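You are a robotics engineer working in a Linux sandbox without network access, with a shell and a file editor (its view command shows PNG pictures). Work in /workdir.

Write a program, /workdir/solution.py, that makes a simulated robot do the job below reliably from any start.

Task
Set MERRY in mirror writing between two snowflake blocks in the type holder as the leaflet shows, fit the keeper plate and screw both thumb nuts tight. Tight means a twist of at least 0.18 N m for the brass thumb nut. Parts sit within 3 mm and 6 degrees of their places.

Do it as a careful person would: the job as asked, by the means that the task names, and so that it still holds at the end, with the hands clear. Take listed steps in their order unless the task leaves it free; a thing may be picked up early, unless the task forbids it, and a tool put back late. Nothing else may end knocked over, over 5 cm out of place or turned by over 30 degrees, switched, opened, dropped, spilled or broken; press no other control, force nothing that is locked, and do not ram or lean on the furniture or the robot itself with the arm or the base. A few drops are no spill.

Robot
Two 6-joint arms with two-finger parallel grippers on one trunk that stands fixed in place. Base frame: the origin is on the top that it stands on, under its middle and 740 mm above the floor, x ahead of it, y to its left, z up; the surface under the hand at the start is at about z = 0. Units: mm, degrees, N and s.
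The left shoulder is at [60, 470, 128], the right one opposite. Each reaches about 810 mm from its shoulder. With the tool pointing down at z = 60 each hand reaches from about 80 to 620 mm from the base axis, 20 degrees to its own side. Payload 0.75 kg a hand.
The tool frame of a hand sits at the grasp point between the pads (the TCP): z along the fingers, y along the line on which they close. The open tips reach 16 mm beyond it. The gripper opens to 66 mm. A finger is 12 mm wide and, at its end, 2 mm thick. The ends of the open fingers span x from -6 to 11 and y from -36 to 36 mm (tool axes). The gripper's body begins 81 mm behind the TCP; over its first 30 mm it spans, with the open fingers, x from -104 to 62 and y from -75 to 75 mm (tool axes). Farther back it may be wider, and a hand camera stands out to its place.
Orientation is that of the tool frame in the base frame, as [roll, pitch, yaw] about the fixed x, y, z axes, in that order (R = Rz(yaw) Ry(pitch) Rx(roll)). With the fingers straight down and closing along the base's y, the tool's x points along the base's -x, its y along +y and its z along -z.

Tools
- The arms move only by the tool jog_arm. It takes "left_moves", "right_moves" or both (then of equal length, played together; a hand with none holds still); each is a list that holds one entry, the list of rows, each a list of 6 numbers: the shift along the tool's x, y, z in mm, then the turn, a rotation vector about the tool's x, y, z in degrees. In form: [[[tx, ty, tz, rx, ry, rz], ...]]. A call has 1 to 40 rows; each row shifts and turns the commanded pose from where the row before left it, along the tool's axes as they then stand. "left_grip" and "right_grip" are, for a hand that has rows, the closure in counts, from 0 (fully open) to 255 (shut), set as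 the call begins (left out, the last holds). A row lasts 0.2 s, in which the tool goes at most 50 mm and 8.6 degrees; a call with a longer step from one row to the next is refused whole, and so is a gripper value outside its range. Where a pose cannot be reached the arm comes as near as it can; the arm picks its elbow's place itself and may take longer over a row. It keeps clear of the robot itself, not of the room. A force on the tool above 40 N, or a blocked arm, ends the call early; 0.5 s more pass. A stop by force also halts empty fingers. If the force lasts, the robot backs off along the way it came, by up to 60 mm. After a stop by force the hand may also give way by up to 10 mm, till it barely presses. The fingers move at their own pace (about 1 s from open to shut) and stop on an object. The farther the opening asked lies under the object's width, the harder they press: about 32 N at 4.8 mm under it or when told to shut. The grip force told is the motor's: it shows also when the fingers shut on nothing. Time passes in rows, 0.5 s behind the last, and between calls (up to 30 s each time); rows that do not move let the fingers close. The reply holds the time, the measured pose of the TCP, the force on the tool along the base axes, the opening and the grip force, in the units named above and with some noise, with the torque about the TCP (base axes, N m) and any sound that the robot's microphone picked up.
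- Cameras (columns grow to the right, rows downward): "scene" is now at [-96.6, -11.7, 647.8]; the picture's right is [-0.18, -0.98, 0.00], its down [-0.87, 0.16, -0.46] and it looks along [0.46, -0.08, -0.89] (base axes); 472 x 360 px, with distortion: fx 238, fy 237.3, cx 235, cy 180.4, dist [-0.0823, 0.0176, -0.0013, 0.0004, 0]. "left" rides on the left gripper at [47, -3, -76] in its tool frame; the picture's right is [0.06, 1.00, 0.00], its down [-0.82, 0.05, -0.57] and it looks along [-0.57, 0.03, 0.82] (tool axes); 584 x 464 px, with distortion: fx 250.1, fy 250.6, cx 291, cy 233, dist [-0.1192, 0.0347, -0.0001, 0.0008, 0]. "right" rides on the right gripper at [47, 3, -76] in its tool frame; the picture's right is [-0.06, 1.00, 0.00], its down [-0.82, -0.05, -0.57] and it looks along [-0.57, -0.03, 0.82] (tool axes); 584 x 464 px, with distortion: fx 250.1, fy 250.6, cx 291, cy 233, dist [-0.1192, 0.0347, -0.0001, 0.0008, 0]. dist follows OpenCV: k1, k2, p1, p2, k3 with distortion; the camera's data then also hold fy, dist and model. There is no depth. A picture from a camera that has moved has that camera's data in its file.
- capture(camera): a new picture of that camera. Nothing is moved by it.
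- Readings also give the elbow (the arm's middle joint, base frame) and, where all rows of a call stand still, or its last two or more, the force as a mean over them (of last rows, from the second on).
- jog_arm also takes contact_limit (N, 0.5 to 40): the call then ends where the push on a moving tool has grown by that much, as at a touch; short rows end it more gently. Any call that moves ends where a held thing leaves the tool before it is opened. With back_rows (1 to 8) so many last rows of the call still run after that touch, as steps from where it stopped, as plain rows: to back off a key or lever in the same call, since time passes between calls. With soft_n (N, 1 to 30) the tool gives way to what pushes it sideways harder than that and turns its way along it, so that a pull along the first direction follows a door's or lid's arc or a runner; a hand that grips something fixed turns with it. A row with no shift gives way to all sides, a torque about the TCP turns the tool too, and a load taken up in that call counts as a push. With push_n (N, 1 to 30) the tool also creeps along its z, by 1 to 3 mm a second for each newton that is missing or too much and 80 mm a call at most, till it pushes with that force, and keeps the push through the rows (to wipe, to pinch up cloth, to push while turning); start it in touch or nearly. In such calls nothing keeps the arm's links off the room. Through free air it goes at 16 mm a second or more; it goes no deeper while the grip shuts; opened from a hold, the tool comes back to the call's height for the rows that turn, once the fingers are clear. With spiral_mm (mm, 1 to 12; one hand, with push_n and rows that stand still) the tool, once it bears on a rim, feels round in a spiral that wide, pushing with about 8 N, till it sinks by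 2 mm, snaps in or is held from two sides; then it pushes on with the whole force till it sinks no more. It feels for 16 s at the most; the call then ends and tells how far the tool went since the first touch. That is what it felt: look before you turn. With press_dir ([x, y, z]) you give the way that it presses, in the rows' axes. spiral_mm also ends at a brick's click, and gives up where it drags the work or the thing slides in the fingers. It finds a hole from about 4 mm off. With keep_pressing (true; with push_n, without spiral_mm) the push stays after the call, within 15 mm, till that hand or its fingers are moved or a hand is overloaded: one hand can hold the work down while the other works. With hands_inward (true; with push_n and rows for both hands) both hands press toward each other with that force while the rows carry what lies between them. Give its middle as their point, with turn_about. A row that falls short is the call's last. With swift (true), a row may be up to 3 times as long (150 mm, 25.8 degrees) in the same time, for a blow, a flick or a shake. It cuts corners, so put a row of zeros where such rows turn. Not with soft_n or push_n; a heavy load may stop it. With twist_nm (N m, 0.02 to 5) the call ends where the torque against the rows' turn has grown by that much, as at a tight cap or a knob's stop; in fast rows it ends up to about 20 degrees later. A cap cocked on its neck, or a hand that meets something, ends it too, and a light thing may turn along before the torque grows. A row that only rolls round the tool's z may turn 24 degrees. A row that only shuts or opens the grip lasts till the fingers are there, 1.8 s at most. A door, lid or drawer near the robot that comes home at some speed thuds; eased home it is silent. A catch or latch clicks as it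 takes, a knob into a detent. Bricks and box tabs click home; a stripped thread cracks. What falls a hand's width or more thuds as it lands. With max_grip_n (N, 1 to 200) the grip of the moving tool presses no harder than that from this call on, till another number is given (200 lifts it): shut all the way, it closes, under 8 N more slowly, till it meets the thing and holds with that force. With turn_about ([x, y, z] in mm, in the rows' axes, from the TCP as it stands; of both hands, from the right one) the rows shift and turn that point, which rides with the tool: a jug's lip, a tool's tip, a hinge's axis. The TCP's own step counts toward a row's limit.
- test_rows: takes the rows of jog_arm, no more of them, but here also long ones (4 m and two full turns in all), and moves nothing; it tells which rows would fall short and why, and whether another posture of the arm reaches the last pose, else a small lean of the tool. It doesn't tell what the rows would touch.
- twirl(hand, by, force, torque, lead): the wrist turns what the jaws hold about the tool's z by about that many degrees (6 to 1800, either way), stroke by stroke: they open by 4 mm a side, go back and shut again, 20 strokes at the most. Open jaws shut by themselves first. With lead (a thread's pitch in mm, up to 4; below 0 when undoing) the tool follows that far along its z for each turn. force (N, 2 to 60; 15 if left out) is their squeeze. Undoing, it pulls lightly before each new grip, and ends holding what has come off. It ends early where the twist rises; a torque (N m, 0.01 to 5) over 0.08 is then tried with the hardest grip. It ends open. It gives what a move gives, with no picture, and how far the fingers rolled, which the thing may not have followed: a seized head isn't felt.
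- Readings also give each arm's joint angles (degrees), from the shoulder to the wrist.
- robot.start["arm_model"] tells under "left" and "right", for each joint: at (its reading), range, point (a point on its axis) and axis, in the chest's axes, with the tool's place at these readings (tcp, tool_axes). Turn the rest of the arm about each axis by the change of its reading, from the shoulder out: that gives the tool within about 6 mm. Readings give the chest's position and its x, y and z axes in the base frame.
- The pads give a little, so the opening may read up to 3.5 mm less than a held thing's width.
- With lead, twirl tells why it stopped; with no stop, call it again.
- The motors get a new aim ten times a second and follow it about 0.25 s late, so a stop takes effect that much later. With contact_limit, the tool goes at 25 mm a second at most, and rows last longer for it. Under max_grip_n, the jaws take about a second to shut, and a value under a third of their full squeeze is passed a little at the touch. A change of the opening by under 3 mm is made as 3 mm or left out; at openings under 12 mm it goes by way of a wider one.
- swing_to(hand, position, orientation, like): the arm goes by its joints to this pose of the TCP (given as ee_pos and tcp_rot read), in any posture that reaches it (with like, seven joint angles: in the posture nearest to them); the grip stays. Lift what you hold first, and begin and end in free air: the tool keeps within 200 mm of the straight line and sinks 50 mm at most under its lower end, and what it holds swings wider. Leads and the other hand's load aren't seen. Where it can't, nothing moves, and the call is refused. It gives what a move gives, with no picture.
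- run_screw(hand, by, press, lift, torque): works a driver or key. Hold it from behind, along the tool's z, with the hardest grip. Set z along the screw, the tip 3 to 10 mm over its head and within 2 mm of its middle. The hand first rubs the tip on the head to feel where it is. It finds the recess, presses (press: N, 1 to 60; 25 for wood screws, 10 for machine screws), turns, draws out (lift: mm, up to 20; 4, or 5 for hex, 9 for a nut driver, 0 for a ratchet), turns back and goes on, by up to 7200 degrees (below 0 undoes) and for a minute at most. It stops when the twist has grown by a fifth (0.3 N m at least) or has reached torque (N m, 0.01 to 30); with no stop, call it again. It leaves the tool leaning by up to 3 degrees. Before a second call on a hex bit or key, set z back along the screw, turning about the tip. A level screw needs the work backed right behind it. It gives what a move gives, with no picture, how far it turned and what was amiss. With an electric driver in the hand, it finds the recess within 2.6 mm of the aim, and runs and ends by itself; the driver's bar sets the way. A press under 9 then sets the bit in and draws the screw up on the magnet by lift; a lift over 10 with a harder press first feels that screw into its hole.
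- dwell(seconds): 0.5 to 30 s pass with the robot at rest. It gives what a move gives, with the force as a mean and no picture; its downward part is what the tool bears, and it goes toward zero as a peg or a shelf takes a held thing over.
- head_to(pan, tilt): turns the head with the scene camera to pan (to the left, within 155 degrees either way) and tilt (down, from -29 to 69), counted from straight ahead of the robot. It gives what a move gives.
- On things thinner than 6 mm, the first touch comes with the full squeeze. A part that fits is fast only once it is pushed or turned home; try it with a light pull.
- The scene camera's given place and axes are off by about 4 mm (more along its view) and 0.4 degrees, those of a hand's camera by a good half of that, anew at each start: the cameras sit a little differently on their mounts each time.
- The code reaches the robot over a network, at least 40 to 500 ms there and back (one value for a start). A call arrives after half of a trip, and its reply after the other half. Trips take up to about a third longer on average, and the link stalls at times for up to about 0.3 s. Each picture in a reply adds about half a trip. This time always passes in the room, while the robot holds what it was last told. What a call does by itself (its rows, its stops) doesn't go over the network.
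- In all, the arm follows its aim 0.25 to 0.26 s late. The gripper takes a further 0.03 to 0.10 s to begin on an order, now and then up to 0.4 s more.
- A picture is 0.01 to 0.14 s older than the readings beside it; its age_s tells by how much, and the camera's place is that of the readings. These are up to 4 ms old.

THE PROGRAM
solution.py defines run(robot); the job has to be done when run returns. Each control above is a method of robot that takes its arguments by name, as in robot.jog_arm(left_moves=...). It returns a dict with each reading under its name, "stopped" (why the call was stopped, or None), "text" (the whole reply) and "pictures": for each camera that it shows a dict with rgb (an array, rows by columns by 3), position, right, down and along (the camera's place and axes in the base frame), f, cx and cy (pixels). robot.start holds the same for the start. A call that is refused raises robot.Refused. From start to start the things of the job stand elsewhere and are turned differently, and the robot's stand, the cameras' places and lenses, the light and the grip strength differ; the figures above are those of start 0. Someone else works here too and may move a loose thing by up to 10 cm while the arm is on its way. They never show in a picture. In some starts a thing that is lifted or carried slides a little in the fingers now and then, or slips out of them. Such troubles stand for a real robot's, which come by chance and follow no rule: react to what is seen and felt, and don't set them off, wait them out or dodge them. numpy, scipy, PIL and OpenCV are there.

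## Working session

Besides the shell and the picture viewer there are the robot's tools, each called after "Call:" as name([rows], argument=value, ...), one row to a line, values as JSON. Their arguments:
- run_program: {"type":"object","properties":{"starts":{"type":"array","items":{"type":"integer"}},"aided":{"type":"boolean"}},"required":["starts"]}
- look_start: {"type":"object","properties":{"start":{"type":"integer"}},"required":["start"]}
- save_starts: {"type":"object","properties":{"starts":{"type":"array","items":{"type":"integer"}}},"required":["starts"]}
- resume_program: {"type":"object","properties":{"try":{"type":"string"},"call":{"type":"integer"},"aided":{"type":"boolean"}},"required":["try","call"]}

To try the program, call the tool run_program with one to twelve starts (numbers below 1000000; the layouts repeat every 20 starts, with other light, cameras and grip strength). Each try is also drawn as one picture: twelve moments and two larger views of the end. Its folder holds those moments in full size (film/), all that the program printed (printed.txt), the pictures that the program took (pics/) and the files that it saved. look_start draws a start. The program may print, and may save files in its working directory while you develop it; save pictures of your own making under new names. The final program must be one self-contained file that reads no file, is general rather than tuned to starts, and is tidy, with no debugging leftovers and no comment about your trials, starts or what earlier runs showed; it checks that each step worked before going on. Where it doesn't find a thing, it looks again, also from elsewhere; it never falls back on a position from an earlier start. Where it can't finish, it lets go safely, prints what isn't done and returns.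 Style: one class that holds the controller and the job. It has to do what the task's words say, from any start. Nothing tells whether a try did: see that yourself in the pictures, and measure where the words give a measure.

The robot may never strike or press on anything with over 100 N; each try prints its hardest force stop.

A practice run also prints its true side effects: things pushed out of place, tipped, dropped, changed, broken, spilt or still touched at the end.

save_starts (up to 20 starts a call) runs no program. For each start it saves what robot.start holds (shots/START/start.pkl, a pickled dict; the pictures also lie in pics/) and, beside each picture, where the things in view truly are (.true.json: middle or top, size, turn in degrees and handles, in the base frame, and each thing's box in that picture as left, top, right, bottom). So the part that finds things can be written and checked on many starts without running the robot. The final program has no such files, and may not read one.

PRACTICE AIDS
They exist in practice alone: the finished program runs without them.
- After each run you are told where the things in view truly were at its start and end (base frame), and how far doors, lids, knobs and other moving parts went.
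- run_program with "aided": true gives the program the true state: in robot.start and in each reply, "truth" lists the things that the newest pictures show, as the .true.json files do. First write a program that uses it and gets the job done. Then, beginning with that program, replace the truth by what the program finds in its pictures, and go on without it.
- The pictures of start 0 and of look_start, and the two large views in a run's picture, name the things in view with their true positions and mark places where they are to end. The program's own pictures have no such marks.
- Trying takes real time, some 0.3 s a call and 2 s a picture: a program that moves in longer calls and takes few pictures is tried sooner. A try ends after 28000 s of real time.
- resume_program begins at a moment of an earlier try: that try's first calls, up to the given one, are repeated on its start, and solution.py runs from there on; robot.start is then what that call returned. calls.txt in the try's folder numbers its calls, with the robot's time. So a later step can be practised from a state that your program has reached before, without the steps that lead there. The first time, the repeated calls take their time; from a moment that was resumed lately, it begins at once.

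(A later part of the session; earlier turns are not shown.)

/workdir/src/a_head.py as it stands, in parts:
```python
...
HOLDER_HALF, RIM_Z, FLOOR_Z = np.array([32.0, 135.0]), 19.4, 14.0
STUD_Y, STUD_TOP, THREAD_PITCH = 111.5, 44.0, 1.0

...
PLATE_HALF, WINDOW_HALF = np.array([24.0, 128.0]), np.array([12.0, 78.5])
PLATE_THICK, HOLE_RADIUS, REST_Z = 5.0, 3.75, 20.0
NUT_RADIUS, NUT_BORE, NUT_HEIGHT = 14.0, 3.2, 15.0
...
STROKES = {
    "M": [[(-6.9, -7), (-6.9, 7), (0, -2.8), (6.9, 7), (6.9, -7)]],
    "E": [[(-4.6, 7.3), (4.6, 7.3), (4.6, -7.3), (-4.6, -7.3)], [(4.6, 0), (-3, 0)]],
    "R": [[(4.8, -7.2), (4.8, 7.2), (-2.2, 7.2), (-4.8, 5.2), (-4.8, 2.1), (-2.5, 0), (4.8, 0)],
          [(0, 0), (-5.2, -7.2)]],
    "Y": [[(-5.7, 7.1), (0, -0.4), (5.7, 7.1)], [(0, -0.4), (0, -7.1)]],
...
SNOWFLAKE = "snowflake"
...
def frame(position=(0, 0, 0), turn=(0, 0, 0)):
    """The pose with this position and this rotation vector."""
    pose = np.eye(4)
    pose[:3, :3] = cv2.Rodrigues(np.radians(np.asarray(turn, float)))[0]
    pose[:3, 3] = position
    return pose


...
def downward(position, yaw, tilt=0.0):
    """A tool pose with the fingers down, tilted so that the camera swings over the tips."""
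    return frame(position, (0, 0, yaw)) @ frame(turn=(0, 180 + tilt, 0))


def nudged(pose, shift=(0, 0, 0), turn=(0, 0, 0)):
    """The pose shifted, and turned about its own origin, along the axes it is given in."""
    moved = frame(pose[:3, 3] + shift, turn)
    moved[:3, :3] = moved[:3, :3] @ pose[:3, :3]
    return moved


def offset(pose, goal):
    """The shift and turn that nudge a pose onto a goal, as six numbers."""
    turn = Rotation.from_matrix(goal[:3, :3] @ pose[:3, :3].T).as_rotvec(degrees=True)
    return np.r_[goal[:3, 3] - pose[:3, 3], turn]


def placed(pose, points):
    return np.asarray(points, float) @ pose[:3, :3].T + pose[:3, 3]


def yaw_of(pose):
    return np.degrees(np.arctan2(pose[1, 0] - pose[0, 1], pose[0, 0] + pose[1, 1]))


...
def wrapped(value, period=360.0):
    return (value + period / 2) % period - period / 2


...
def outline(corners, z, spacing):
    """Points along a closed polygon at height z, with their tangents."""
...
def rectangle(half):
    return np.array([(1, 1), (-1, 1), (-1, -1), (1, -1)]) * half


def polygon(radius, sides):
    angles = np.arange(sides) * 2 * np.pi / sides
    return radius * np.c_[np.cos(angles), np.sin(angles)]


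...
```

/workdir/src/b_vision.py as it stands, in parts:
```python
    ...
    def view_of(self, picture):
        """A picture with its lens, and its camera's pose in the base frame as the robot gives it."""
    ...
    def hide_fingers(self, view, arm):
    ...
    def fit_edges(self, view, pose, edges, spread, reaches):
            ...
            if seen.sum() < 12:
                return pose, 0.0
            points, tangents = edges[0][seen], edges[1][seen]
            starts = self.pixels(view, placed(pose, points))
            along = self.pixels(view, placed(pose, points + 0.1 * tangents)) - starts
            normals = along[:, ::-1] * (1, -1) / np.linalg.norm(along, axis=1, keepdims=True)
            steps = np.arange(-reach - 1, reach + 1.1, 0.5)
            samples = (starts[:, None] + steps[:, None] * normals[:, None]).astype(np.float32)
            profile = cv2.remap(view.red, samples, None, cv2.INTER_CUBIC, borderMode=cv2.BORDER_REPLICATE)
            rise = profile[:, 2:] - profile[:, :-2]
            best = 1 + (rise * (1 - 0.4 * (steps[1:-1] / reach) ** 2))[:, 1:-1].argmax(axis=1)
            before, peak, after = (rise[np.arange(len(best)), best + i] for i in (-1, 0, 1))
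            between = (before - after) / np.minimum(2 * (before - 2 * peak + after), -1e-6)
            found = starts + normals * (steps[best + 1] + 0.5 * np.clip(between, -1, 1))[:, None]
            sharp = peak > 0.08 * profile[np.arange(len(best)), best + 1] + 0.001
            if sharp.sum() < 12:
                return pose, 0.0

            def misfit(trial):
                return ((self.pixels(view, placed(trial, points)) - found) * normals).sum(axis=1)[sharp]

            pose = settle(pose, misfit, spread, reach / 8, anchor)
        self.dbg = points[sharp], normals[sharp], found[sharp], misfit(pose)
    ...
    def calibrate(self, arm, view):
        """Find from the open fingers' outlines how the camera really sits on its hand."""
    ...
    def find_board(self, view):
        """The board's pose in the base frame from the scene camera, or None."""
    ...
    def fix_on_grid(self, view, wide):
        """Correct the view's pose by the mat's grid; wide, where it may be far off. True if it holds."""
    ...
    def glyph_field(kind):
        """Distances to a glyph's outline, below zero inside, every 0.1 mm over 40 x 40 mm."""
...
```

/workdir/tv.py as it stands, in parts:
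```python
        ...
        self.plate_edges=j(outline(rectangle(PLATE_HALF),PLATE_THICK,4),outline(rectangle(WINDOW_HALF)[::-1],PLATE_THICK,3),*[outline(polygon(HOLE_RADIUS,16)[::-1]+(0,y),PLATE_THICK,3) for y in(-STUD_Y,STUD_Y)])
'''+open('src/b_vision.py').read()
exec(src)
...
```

View /workdir/tmp/a.png

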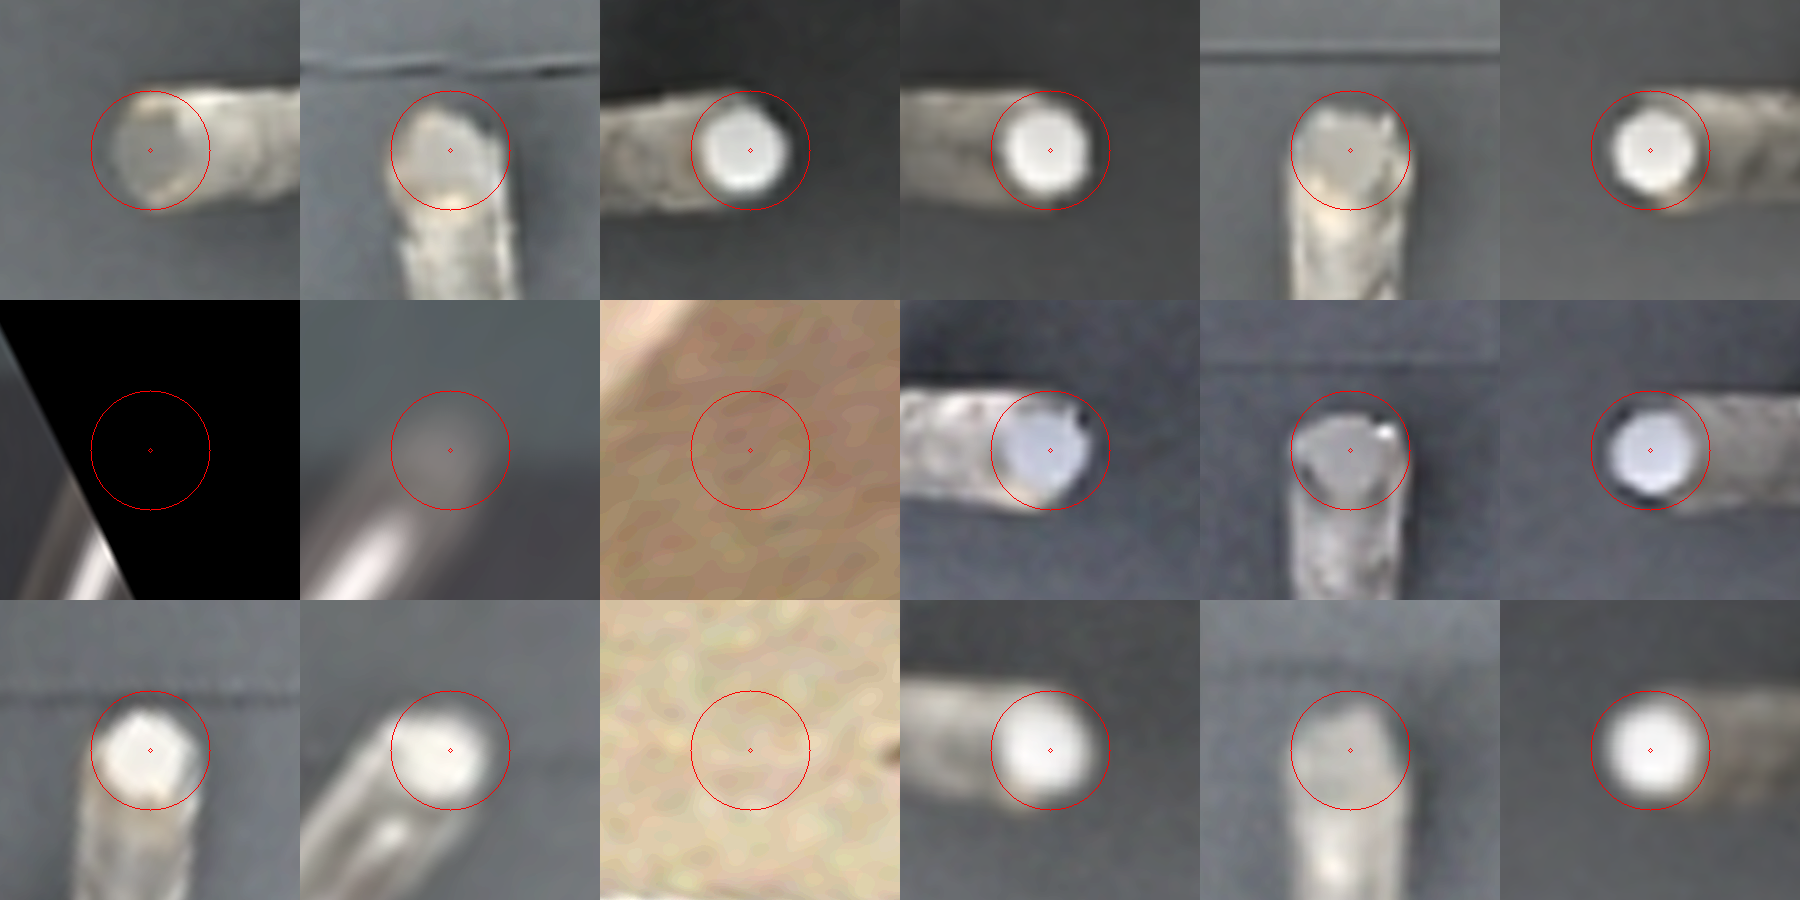

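```bash
cd /workdir && sed -i 's/111.5, 44.0/112.0, 44.0/' src/a_head.py && python3 - <<'E'
s=open('src/b_vision.py').read()
s=s.replace("""profile = cv2.remap(view.red, samples, None, cv2.INTER_CUBIC, borderMode=cv2.BORDER_REPLICATE)
""","""profile = cv2.remap(view.red, samples, None, cv2.INTER_CUBIC, borderMode=cv2.BORDER_REPLICATE)
            if reach > 4:
                profile = np.log(np.abs(profile) + 0.003)
""").replace("sharp = peak > 0.08 * profile[np.arange(len(best)), best + 1] + 0.001","sharp = peak > 0.08 * (1 if reach > 4 else profile[np.arange(len(best)), best + 1] + 0.01)")
open('src/b_vision.py','w').write(s)
E
cat > src/c_init.py <<'E'

# How far each joint's command lies from the joint when it starts to slide back and forth.
SLACK = np.array([[-0.12, -1.3, -0.6, -0.1, -0.15, -0.15], [0.12, 0.6, 0.5, 0.1, 0.15, 0.15]])


class Stuck(Exception):
    """The job cannot go on."""


class TypeSetter:
    """The controller of both arms and their cameras, and the job that they do."""

    def __init__(self, robot):
        self.robot = robot
        self.board = np.eye(4)
        self.left, self.right = self.new_arm("left"), self.new_arm("right")
        self.fields = {kind: self.glyph_field(kind) for kind in [*STROKES, SNOWFLAKE]}
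        nut = [outline(polygon(NUT_RADIUS, 12), NUT_HEIGHT, 3), outline(polygon(NUT_BORE, 16)[::-1], NUT_HEIGHT, 3)]
        plate = [outline(rectangle(PLATE_HALF), PLATE_THICK, 4), outline(rectangle(WINDOW_HALF)[::-1], PLATE_THICK, 3)]
        plate += [outline(polygon(HOLE_RADIUS, 16)[::-1] + (0, y), PLATE_THICK, 3) for y in (-STUD_Y, STUD_Y)]
        self.nut_edges, self.plate_edges = ([np.vstack(part) for part in zip(*edges)] for edges in (nut, plate))

E
cat > src/d_arm.py <<'E'
    # ------------------------------------------------------------------ the arms

    def new_arm(self, name):
        start = self.robot.start
        model = start["arm_model"][name]
        used = [i for i, (low, high) in enumerate(model["range"]) if high > low]
        chest, home = frame(start["chest position"]), frame(model["tcp"])
        chest[:3, :3] = np.transpose(start["chest axes"])
        home[:3, :3] = Rotation.from_matrix(np.transpose(model["tool_axes"])).as_matrix()
        axes = np.array(model["axis"])[used] @ chest[:3, :3].T
        arm = SimpleNamespace(name=name, used=used, home=chest @ home, rest=np.array(model["at"])[used],
                              axes=axes / np.linalg.norm(axes, axis=1, keepdims=True),
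                              points=placed(chest, np.array(model["point"])[used]),
                              limits=np.array(model["range"])[used].T, bias=np.zeros(6),
                              slack=SLACK.copy(), way=np.zeros(6), fixed=False)
        self.read(arm, start)
        arm.aim = arm.joints.copy()
        told = self.forward(arm, arm.joints)[0]
        arm.mount = arm.told_mount = np.linalg.inv(told) @ self.view_of(start["pictures"][name]).pose
        return arm

    @staticmethod
    def forward(arm, joints):
        """The tool's pose in the base frame, and how it moves per degree of each joint."""
        link, axes, points = np.eye(4), [], []
        for axis, point, turn in zip(arm.axes, arm.points, joints - arm.rest):
            axes.append(link[:3, :3] @ axis)
            points.append(placed(link, point))
            link = link @ frame(point, axis * turn) @ frame(-point)
        pose = link @ arm.home
        return pose, np.hstack([np.radians(np.cross(axes, pose[:3, 3] - points)), axes]).T

    def inverse(self, arm, pose, joints):
        """The joint angles, near the given ones, for a tool pose in the base frame, or None."""
        for _ in range(40):
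            now, slopes = self.forward(arm, joints)
            step = np.linalg.lstsq(slopes, offset(now, pose), rcond=None)[0]
            joints = joints + step * min(1, 15 / (np.abs(step).max() + 1e-9))
            if np.abs(step).max() < 1e-3:
                return joints if np.abs(offset(now, pose)).max() < 0.1 else None
        return None

    def read(self, arm, reply):
        pose = frame(reply[arm.name + "_ee_pos"])
        pose[:3, :3] = Rotation.from_euler("xyz", reply[arm.name + "_tcp_rot"], degrees=True).as_matrix()
        told = np.array(reply[arm.name + "_joint angles"])[arm.used]
        joints = self.inverse(arm, pose, told)
        arm.joints = told if joints is None else joints
        arm.gap = reply[arm.name + "_finger_gap"]

    def tool(self, arm):
        """Where the tool truly is: the joints as read, corrected by the camera's last fix."""
        return np.linalg.inv(self.board) @ self.forward(arm, arm.joints + arm.bias)[0]

    def joints_for(self, arm, pose):
        """The joint readings at which the tool has this pose, or None where that is out of reach."""
        goal = self.board @ pose
        shoulder = goal[:2, 3] - arm.points[0, :2]
        home = arm.home[:2, 3] - arm.points[0, :2]
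        swing = np.degrees(np.arctan2(*shoulder[::-1]) - np.arctan2(*home[::-1])) * arm.axes[0, 2]
        seed = np.array([arm.rest[0] + swing, 25, 75, 0, 80, 0])
        seed[5] = wrapped(yaw_of(goal @ np.linalg.inv(self.forward(arm, seed)[0])) * arm.axes[5, 2])
        joints = self.inverse(arm, goal, seed)
        if joints is None:
            return None
        joints = wrapped(joints - arm.bias)
        inside = (joints > arm.limits[0] + 4) & (joints < arm.limits[1] - 4)
        return joints if inside.all() and joints[2] > 15 and joints[4] > 12 else None

    def jog(self, arm, aims, **options):
        """Command the joints through these angles, as rows of the tool's motion."""
        rows, pose = [], self.forward(arm, arm.aim)[0]
        for aim in aims:
            start, goal = pose, self.forward(arm, aim)[0]
            change = offset(start, goal)
            count = int(max(np.linalg.norm(change[:3]) / 45, np.linalg.norm(change[3:]) / 8)) + 1
            for share in np.arange(1, count + 1) / count:
                after = nudged(start, share * change[:3], share * change[3:])
                rows.append(offset(np.eye(4), np.linalg.inv(pose) @ after).tolist())
                pose = after
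        arm.aim = aims[-1]
        rows.append([0.0] * 6)
        for first in range(0, len(rows), 40):
            reply = self.robot.jog_arm(**{arm.name + "_moves": [rows[first:first + 40]]}, **options)
            self.read(arm, reply)
            if reply["stopped"]:
                arm.aim = arm.joints + arm.slack.mean(axis=0)
                break
        return reply

    def drive(self, arm, path, learn=True, **options):
        """Take the joints along a path, each command leading by the slack that friction takes up."""
        last, lead, way, aims = arm.joints, arm.aim - arm.joints, np.zeros(6), []
        turned = before = arm.joints
        for joints in path:
            moving = np.abs(joints - last) > 0.015
            now = np.where(moving, np.sign(joints - last), way)
            turned, way = np.where(now != way, last, turned), now
            lead = np.where(moving, np.where(way > 0, arm.slack[1], arm.slack[0]), lead)
            last = np.where(moving, joints, last)
            aims.append(last + lead)
        reply = self.jog(arm, aims, **options)
        if learn and not reply["stopped"]:
            width = SLACK[1] - SLACK[0]
            short = np.clip(last - arm.joints, -width, width) * (way != 0)
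            stuck = (way != 0) & ((arm.joints - turned) * way < 0.3 * np.abs(last - turned))
            for side, sign in enumerate((-1, 1)):
                arm.slack[side] += np.where(way == sign, short + 0.08 * sign * width * stuck,
                                            0.5 * short * (way == arm.way))
            spare = np.clip(arm.slack[1] - arm.slack[0], 0.4 * width, 1.8 * width)
            arm.slack = np.where(way > 0, [arm.slack[1] - spare, arm.slack[1]], [arm.slack[0], arm.slack[0] + spare])
        arm.way = np.where(way != 0, way, arm.way)
        return reply

    def move(self, arm, pose, pace=25.0, **options):
        """Go straight to a pose, easing in and out; pace is the mean mm per row."""
        goal = self.joints_for(arm, pose)
        if goal is None:
            raise Stuck(f"the {arm.name} arm cannot reach {np.round(pose[:3, 3])}")
        start, end = (self.forward(arm, joints)[0][:3, 3] for joints in (arm.joints, goal))
        count = int(max(np.linalg.norm(end - start) / pace, np.abs(goal - arm.joints).max() / 5)) + 1
        path = []
        for share in (1 - np.cos(np.arange(1, count + 1) * np.pi / count)) / 2:
            joints = arm.joints + share * (goal - arm.joints)
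            between = self.forward(arm, joints)[0]
            between[:3, 3] = start + share * (end - start)
            straight = self.inverse(arm, between, joints)
            path.append(joints if straight is None else straight)
        return self.drive(arm, path, **options)

    def look(self, arm):
        """Take a picture with the hand's camera and correct the arm's pose by it."""
        view = self.view_of(self.robot.capture(camera=arm.name)["pictures"][arm.name])
        joints = self.inverse(arm, view.pose @ np.linalg.inv(arm.told_mount), arm.joints)
        arm.joints = arm.joints if joints is None else joints
        guess = view.pose = self.tool(arm) @ arm.mount
        self.hide_fingers(view, arm)
        view.fixed = self.fix_on_grid(view, wide=not arm.fixed)
        joints = self.inverse(arm, self.board @ view.pose @ np.linalg.inv(arm.mount), arm.joints)
        if view.fixed and joints is not None:
            arm.bias, arm.fixed = joints - arm.joints, True
        else:
            view.pose = guess
        view.tool = self.tool(arm)
        return view

E
cat > src/e_job.py <<'E'
    def run(self):
        import pickle
        np.set_printoptions(suppress=True, precision=2, linewidth=200)
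        for arm, side in ((self.right, -1), (self.left, 1)):
            self.move(arm, downward((300, side * 450, 200), 0, 0))
            view = self.view_of(self.robot.capture(camera=arm.name)["pictures"][arm.name])
            print(self.calibrate(arm, view), arm.mount[:3, 3] - arm.told_mount[:3, 3])
        self.robot.head_to(pan=0, tilt=62)
        self.board = self.find_board(self.view_of(self.robot.capture(camera="scene")["pictures"]["scene"]))
        arm = self.left
        self.move(arm, downward((0, 150, 140), 90, 20))
        print(self.look(arm).fixed, arm.bias)
        rng = np.random.default_rng(1)
        log = []
        for k in range(8):
            goal = downward((rng.uniform(-5, 5), rng.uniform(-66, 66), 80), 90, 20)
            self.move(arm, nudged(goal, (0, 0, 30)))
            for g in (goal, nudged(goal, rng.uniform(-2, 2, 3))):
                for i in range(8):
                    a = arm.joints.copy(); want = self.joints_for(arm, g)
                    r = self.move(arm, g, 10)
                    print(k, i, offset(g, self.tool(arm)), want - a, arm.joints - a, arm.aim - arm.joints)
                    log.append((k, i, a, want, arm.aim.copy(), arm.joints.copy(), r))
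        pickle.dump(log, open("log.pkl", "wb"))


def run(robot):
    TypeSetter(robot).run()
E
cat > build.sh <<'E'
cd /workdir; cat src/a_head.py src/c_init.py src/d_arm.py src/b_vision.py src/e_job.py > core.py
cp core.py solution.py; if [ -n "$1" ]; then cat $1 >> solution.py; fi; python3 -m py_compile solution.py
E
sh build.sh
```

```text
(no output)
```

Call:
run_program(starts=[0,1], aided=true)

```text
start 0: the program ran to its end; ended at 158 s after 144 calls; force stops 0; side effects: none; picture: runs/006_start0/film.png
truly, at the start (base frame, mm): snowflake type block middle [283.0, 135.0, 20.0], turned -105.0 degrees; letter m type block middle [164.0, 200.0, 20.0], turned -90.0 degrees; letter e type block middle [350.0, 200.0, 20.0], turned -90.0 degrees; letter r type block middle [181.0, 101.0, 20.0], turned -117.0 degrees; letter r type block middle [350.0, 148.0, 20.0], turned -90.0 degrees; letter y type block middle [226.0, 200.0, 20.0], turned -90.0 degrees; snowflake type block middle [164.0, 148.0, 20.0], turned -90.0 degrees; keeper plate middle [355.0, -100.0, 23.0], turned -90.0 degrees; brass thumb nut middle [280.0, -275.0, 16.0], turned -90.0 degrees; brass thumb nut middle [223.0, -258.0, 16.0], turned -101.0 degrees; leaflet middle [531.0, -83.0, 133.0], turned -91.0 degrees; iron type holder middle [250.0, -60.0, 26.0], turned -90.0 degrees; type project board middle [250.0, -60.0, 10.0], turned -90.0 degrees; letter n type block middle [288.0, 200.0, 20.0], turned -90.0 degrees; letter l type block middle [226.0, 148.0, 20.0], turned -90.0 degrees
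truly, at the end (base frame, mm): snowflake type block middle [283.0, 135.0, 20.0], turned -105.0 degrees; letter m type block middle [164.0, 200.0, 20.0], turned -90.0 degrees; letter e type block middle [350.0, 200.0, 20.0], turned -90.0 degrees; letter r type block middle [181.0, 101.0, 20.0], turned -117.0 degrees; letter r type block middle [350.0, 148.0, 20.0], turned -90.0 degrees; letter y type block middle [226.0, 200.0, 20.0], turned -90.0 degrees; snowflake type block middle [164.0, 148.0, 20.0], turned -90.0 degrees; keeper plate middle [355.0, -100.0, 23.0], turned -90.0 degrees; brass thumb nut middle [280.0, -275.0, 16.0], turned -90.0 degrees; brass thumb nut middle [223.0, -258.0, 16.0], turned -101.0 degrees; iron type holder middle [250.0, -60.0, 26.0], turned -90.0 degrees; type project board middle [250.0, -60.0, 10.0], turned -90.0 degrees; leaflet middle [531.0, -83.0, 133.0], turned -91.0 degrees; letter l type block middle [226.0, 148.0, 20.0], turned -90.0 degrees; tin middle [125.0, -655.0, 12.0], turned -90.0 degrees; letter n type block middle [288.0, 200.0, 20.0], turned -90.0 degrees
27]
7 0 [-0.6   0.57 -2.    0.25 -0.27 -0.32] [ 0.14  0.72  4.43 -0.15 -5.02 -0.25] [ 0.25  0.72  4.75 -0.42 -5.18 -0.46] [ 0.16  0.17  0.62  0.53 -0.53 -0.09]
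7 1 [ 0.16 -0.12 -0.32 -0.15  0.56  0.16] [-0.12 -0.01 -0.32  0.27  0.16  0.21] [-0.3   0.1  -0.42  0.88  0.23  0.13] [-0.03  0.07 -0.    0.11 -0.22  0.2 ]
7 2 [ 0.   -0.44  0.45 -0.05  0.09  0.15] [ 0.19 -0.11  0.1  -0.61 -0.07  0.08] [ 0.19 -0.03 -0.12 -0.55  0.04  0.24] [ 0.16 -2.67  0.84  0.38 -0.64  0.04]
7 3 [-0.19 -0.45  0.95 -0.05  0.09  0.15] [ 0.   -0.08  0.22 -0.05 -0.1  -0.16] [ 0.02 -0.03 -0.03 -0.01  0.06  0.03] [ 0.14 -2.87  1.18  0.34 -0.83 -0.37]
7 4 [-0.1   0.26 -0.14  0.05 -0.09 -0.19] [-0.02 -0.04  0.25 -0.04 -0.17 -0.19] [-0.   -0.08  0.34 -0.08 -0.17 -0.38] [-0.04 -2.83  1.19  0.37 -0.85 -0.21]
7 5 [ 0.29 -2.86  0.51 -0.45  0.    0.07] [-0.01  0.04 -0.08  0.04  0.    0.19] [ 0.02  0.45 -0.85  0.18 -0.08  0.27] [-0.06 -0.25  0.85  0.38 -0.77  0.05]
7 6 [ 0.12  0.67 -0.02  0.25 -0.    0.09] [-0.03 -0.41  0.76 -0.14  0.08 -0.09] [-0.02 -0.38  0.65 -0.28  0.38  0.07] [-0.07 -2.86  1.4   0.44 -0.61 -0.36]
7 7 [-0.73  1.06  0.25 -0.05  0.1   0.03] [-0.   -0.03  0.12  0.14 -0.3  -0.15] [-0.01 -0.43  0.81  0.27 -0.61 -0.18] [-0.06 -2.47  0.71  0.4  -0.54 -0.36]
7 0 [-0.33 -0.08  1.02 -0.05 -0.09  0.  ] [-0.    0.5  -0.56 -0.11  0.07 -0.01] [ 0.05  0.38 -0.52 -0.2   0.06  0.06] [-0.11  0.06  0.23  0.41 -0.42 -0.42]
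7 1 [ 0.06 -0.17  0.4  -0.05  0.01 -0.03] [-0.06  0.12 -0.04  0.09  0.01 -0.07] [-0.07  0.12 -0.11  0.13  0.04 -0.12] [-0.05  0.06  0.31  0.45 -0.47 -0.31]
7 2 [-0.25  0.05 -2.39  0.14  0.18  0.29] [ 0.01 -0.01  0.08 -0.04 -0.03  0.05] [ 0.03  0.18  0.17 -0.01 -0.15  0.35] [-0.08 -0.12  0.66  0.35 -0.44 -0.22]
7 3 [ 1.39 -1.18  2.   -0.14 -0.18 -0.15] [-0.02 -0.18 -0.09 -0.02  0.11 -0.31] [-0.09  0.07 -0.91 -0.09  0.51 -0.48] [ 0.02 -2.73  1.04  0.41 -0.71 -0.16]
7 4 [ 0.22  1.44 -1.09 -0.05 -0.08 -0.12] [ 0.07 -0.25  0.82  0.06 -0.39  0.17] [ 0.   -0.65  1.78  0.11 -0.99 -0.12] [ 0.27 -2.48  0.52  0.45 -0.14  0.25]
7 5 [-0.84 -0.37 -0.6  -0.05  0.   -0.04] [ 0.07  0.4  -0.96 -0.04  0.6   0.29] [ 0.15  0.39 -0.82 -0.02  0.42  0.31] [ 0.2   0.26 -0.05  0.35 -0.14  0.26]
7 6 [-0.45 -0.16 -1.59  0.05  0.   -0.04] [-0.08  0.01 -0.14 -0.02  0.18 -0.02] [-0.03  0.1  -0.02 -0.03  0.02 -0.03] [-0.07  0.16 -0.17  0.35  0.03 -0.16]
7 7 [-0.03 -0.68  1.88 -0.25  0.01 -0.03] [-0.05 -0.1  -0.12  0.01  0.16  0.01] [-0.06 -0.17 -0.27  0.12  0.18 -0.04] [-0.07 -2.4  -0.1   0.24  0.04 -0.12]

start 1: the program ran to its end; ended at 159 s after 144 calls; force stops 0; side effects: none; picture: runs/006_start1/film.png
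truly, at the start (base frame, mm): snowflake type block middle [388.0, 198.0, 20.0], turned -90.0 degrees; letter m type block middle [264.0, 250.0, 20.0], turned -90.0 degrees; letter e type block middle [435.0, 257.0, 20.0], turned -13.0 degrees; letter r type block middle [264.0, 146.0, 20.0], turned -90.0 degrees; letter r type block middle [450.0, 198.0, 20.0], turned -90.0 degrees; letter y type block middle [326.0, 250.0, 20.0], turned -90.0 degrees; snowflake type block middle [264.0, 198.0, 20.0], turned -90.0 degrees; keeper plate middle [455.0, -50.0, 23.0], turned -90.0 degrees; brass thumb nut middle [380.0, -225.0, 16.0], turned -90.0 degrees; brass thumb nut middle [310.0, -225.0, 16.0], turned -90.0 degrees; letter n type block middle [388.0, 250.0, 20.0], turned -90.0 degrees; letter l type block middle [326.0, 198.0, 20.0], turned -90.0 degrees; tin middle [225.0, -605.0, 12.0], turned -90.0 degrees; iron type holder middle [350.0, -10.0, 26.0], turned -90.0 degrees; type project board middle [350.0, -10.0, 10.0], turned -90.0 degrees; leaflet middle [622.0, -75.0, 133.0], turned -88.0 degrees
truly, at the end (base frame, mm): snowflake type block middle [388.0, 198.0, 20.0], turned -90.0 degrees; letter m type block middle [264.0, 250.0, 20.0], turned -90.0 degrees; letter e type block middle [435.0, 257.0, 20.0], turned -13.0 degrees; letter r type block middle [264.0, 146.0, 20.0], turned -90.0 degrees; letter r type block middle [450.0, 198.0, 20.0], turned -90.0 degrees; letter y type block middle [326.0, 250.0, 20.0], turned -90.0 degrees; snowflake type block middle [264.0, 198.0, 20.0], turned -90.0 degrees; keeper plate middle [455.0, -50.0, 23.0], turned -90.0 degrees; brass thumb nut middle [380.0, -225.0, 16.0], turned -90.0 degrees; brass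 thumb nut middle [310.0, -225.0, 16.0], turned -90.0 degrees; iron type holder middle [350.0, -10.0, 26.0], turned -90.0 degrees; type project board middle [350.0, -10.0, 10.0], turned -90.0 degrees; tin middle [225.0, -605.0, 12.0], turned -90.0 degrees; leaflet middle [622.0, -75.0, 133.0], turned -88.0 degrees; letter l type block middle [326.0, 198.0, 20.0], turned -90.0 degrees; snowman middle [130.0, -600.0, 31.0], turned -90.0 degrees
17]
7 0 [-0.26  0.12 -1.56  0.29 -0.2   0.03] [ 0.18 -0.01  5.52 -0.01 -5.63 -0.82] [ 0.31  0.08  5.59 -0.39 -5.69 -0.63] [ 0.16  0.14  0.43  0.55 -0.3  -0.36]
7 1 [ 0.69  0.81 -1.17  0.07  0.08  0.02] [-0.13 -0.09 -0.07  0.38  0.06 -0.19] [-0.24 -0.05  0.08  0.45  0.   -0.31] [-0.1  -2.38 -0.27  0.61 -0.12 -0.24]
7 2 [ 0.7  -0.33  3.59 -0.12 -0.02  0.02] [ 0.11 -0.03 -0.15 -0.06  0.06  0.12] [ 0.06 -0.02 -0.84 -0.05  0.61  0.2 ] [ 0.21 -2.39  0.33  0.3  -0.66  0.15]
7 3 [ 0.07 -0.01  0.43 -0.03 -0.39 -0.19] [ 0.06 -0.02  0.69 -0.02 -0.56 -0.08] [ 0.13 -0.21  0.98 -0.28 -0.86 -0.24] [ 0.14 -2.19  0.48  0.56 -0.21 -0.08]
7 4 [ 0.02  0.34 -0.34 -0.14  0.17 -0.02] [-0.08  0.2  -0.29  0.26  0.31  0.16] [-0.17  0.1  -0.02  0.53  0.14 -0.02] [-0.04  0.32 -0.23  0.44  0.07  0.33]
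7 5 [-0.11  0.46 -0.42 -0.02  0.36  0.2 ] [ 0.1   0.09 -0.27 -0.27  0.17  0.18] [-0.    0.1  -0.2   0.01  0.25  0.28] [ 0.24  0.31 -0.39  0.15 -0.01  0.25]
7 6 [ 0.73 -0.89  1.35 -0.02 -0.11 -0.03] [ 0.1  -0.01 -0.07 -0.28 -0.08 -0.1 ] [ 0.11  0.26 -0.82 -0.39  0.32 -0.03] [ 0.24  0.06  0.36  0.33 -0.66 -0.21]
7 7 [-0.47 -0.76  0.49  0.07 -0.02 -0.17] [-0.01 -0.27  0.75  0.11 -0.4  -0.07] [ 0.07 -0.06  0.26  0.05 -0.05 -0.08] [ 0.17 -2.4   1.31  0.63 -0.93 -0.2 ]
7 0 [-1.01 -0.25 -1.14 -0.13 -0.01 -0.11] [-0.09 -0.1   0.63  0.08 -0.59 -0.04] [-0.02 -0.27  1.2   0.19 -1.08 -0.21] [-0.11 -2.38  0.74  0.51 -0.41 -0.04]
7 1 [ 0.77  1.29 -2.15  0.29  0.08  0.23] [-0.07  0.17 -0.57 -0.12  0.5   0.16] [-0.15  0.26 -0.38 -0.25  0.47  0.33] [-0.05  0.31 -0.11  0.4  -0.2   0.17]
7 2 [-0.68 -1.17  2.07 -0.21 -0.3  -0.02] [ 0.08 -0.08 -0.19  0.14  0.02 -0.16] [ 0.25 -0.28 -0.17 -0.04 -0.17 -0.03] [ 0.12 -2.18 -0.14  0.68 -0.01 -0.17]
7 3 [-1.12  0.21 -0.86  0.16  0.36 -0.2 ] [-0.17  0.2  -0.02  0.17  0.19 -0.13] [-0.18  0.35 -0.17  0.43  0.56 -0.3 ] [-0.04  0.16  0.02  0.44 -0.35 -0.03]
7 4 [ 0.27  0.24 -4.28  0.08 -0.01  0.1 ] [ 0.01 -0.15  0.15 -0.26 -0.37  0.17] [ 0.   -0.02  0.71 -0.29 -1.    0.13] [-0.04 -2.32  0.25  0.34 -0.03  0.3 ]
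7 5 [ 0.55 -0.69  1.92 -0.2   0.07  0.32] [ 0.01 -0.13 -0.55  0.03  0.63  0.04] [-0.02 -0.09 -0.95  0.1   0.8   0.38] [-0.02 -2.51  0.2   0.43 -0.41 -0.04]
7 6 [ 1.08 -0.49  1.46 -0.22 -0.3   0.08] [ 0.03 -0.04  0.39 -0.07 -0.16 -0.34] [ 0.02 -0.12  0.32 -0.21 -0.36 -0.29] [ 0.13 -2.42  0.71  0.48 -0.33 -0.22]
7 7 [-0.46  1.65 -3.51  0.58  0.18 -0.01] [ 0.01  0.08  0.07  0.14  0.2  -0.04] [ 0.01  0.24  0.32 -0.04  0.37 -0.  ] [ 0.12  0.03  0.47  0.74 -0.38 -0.26]
```

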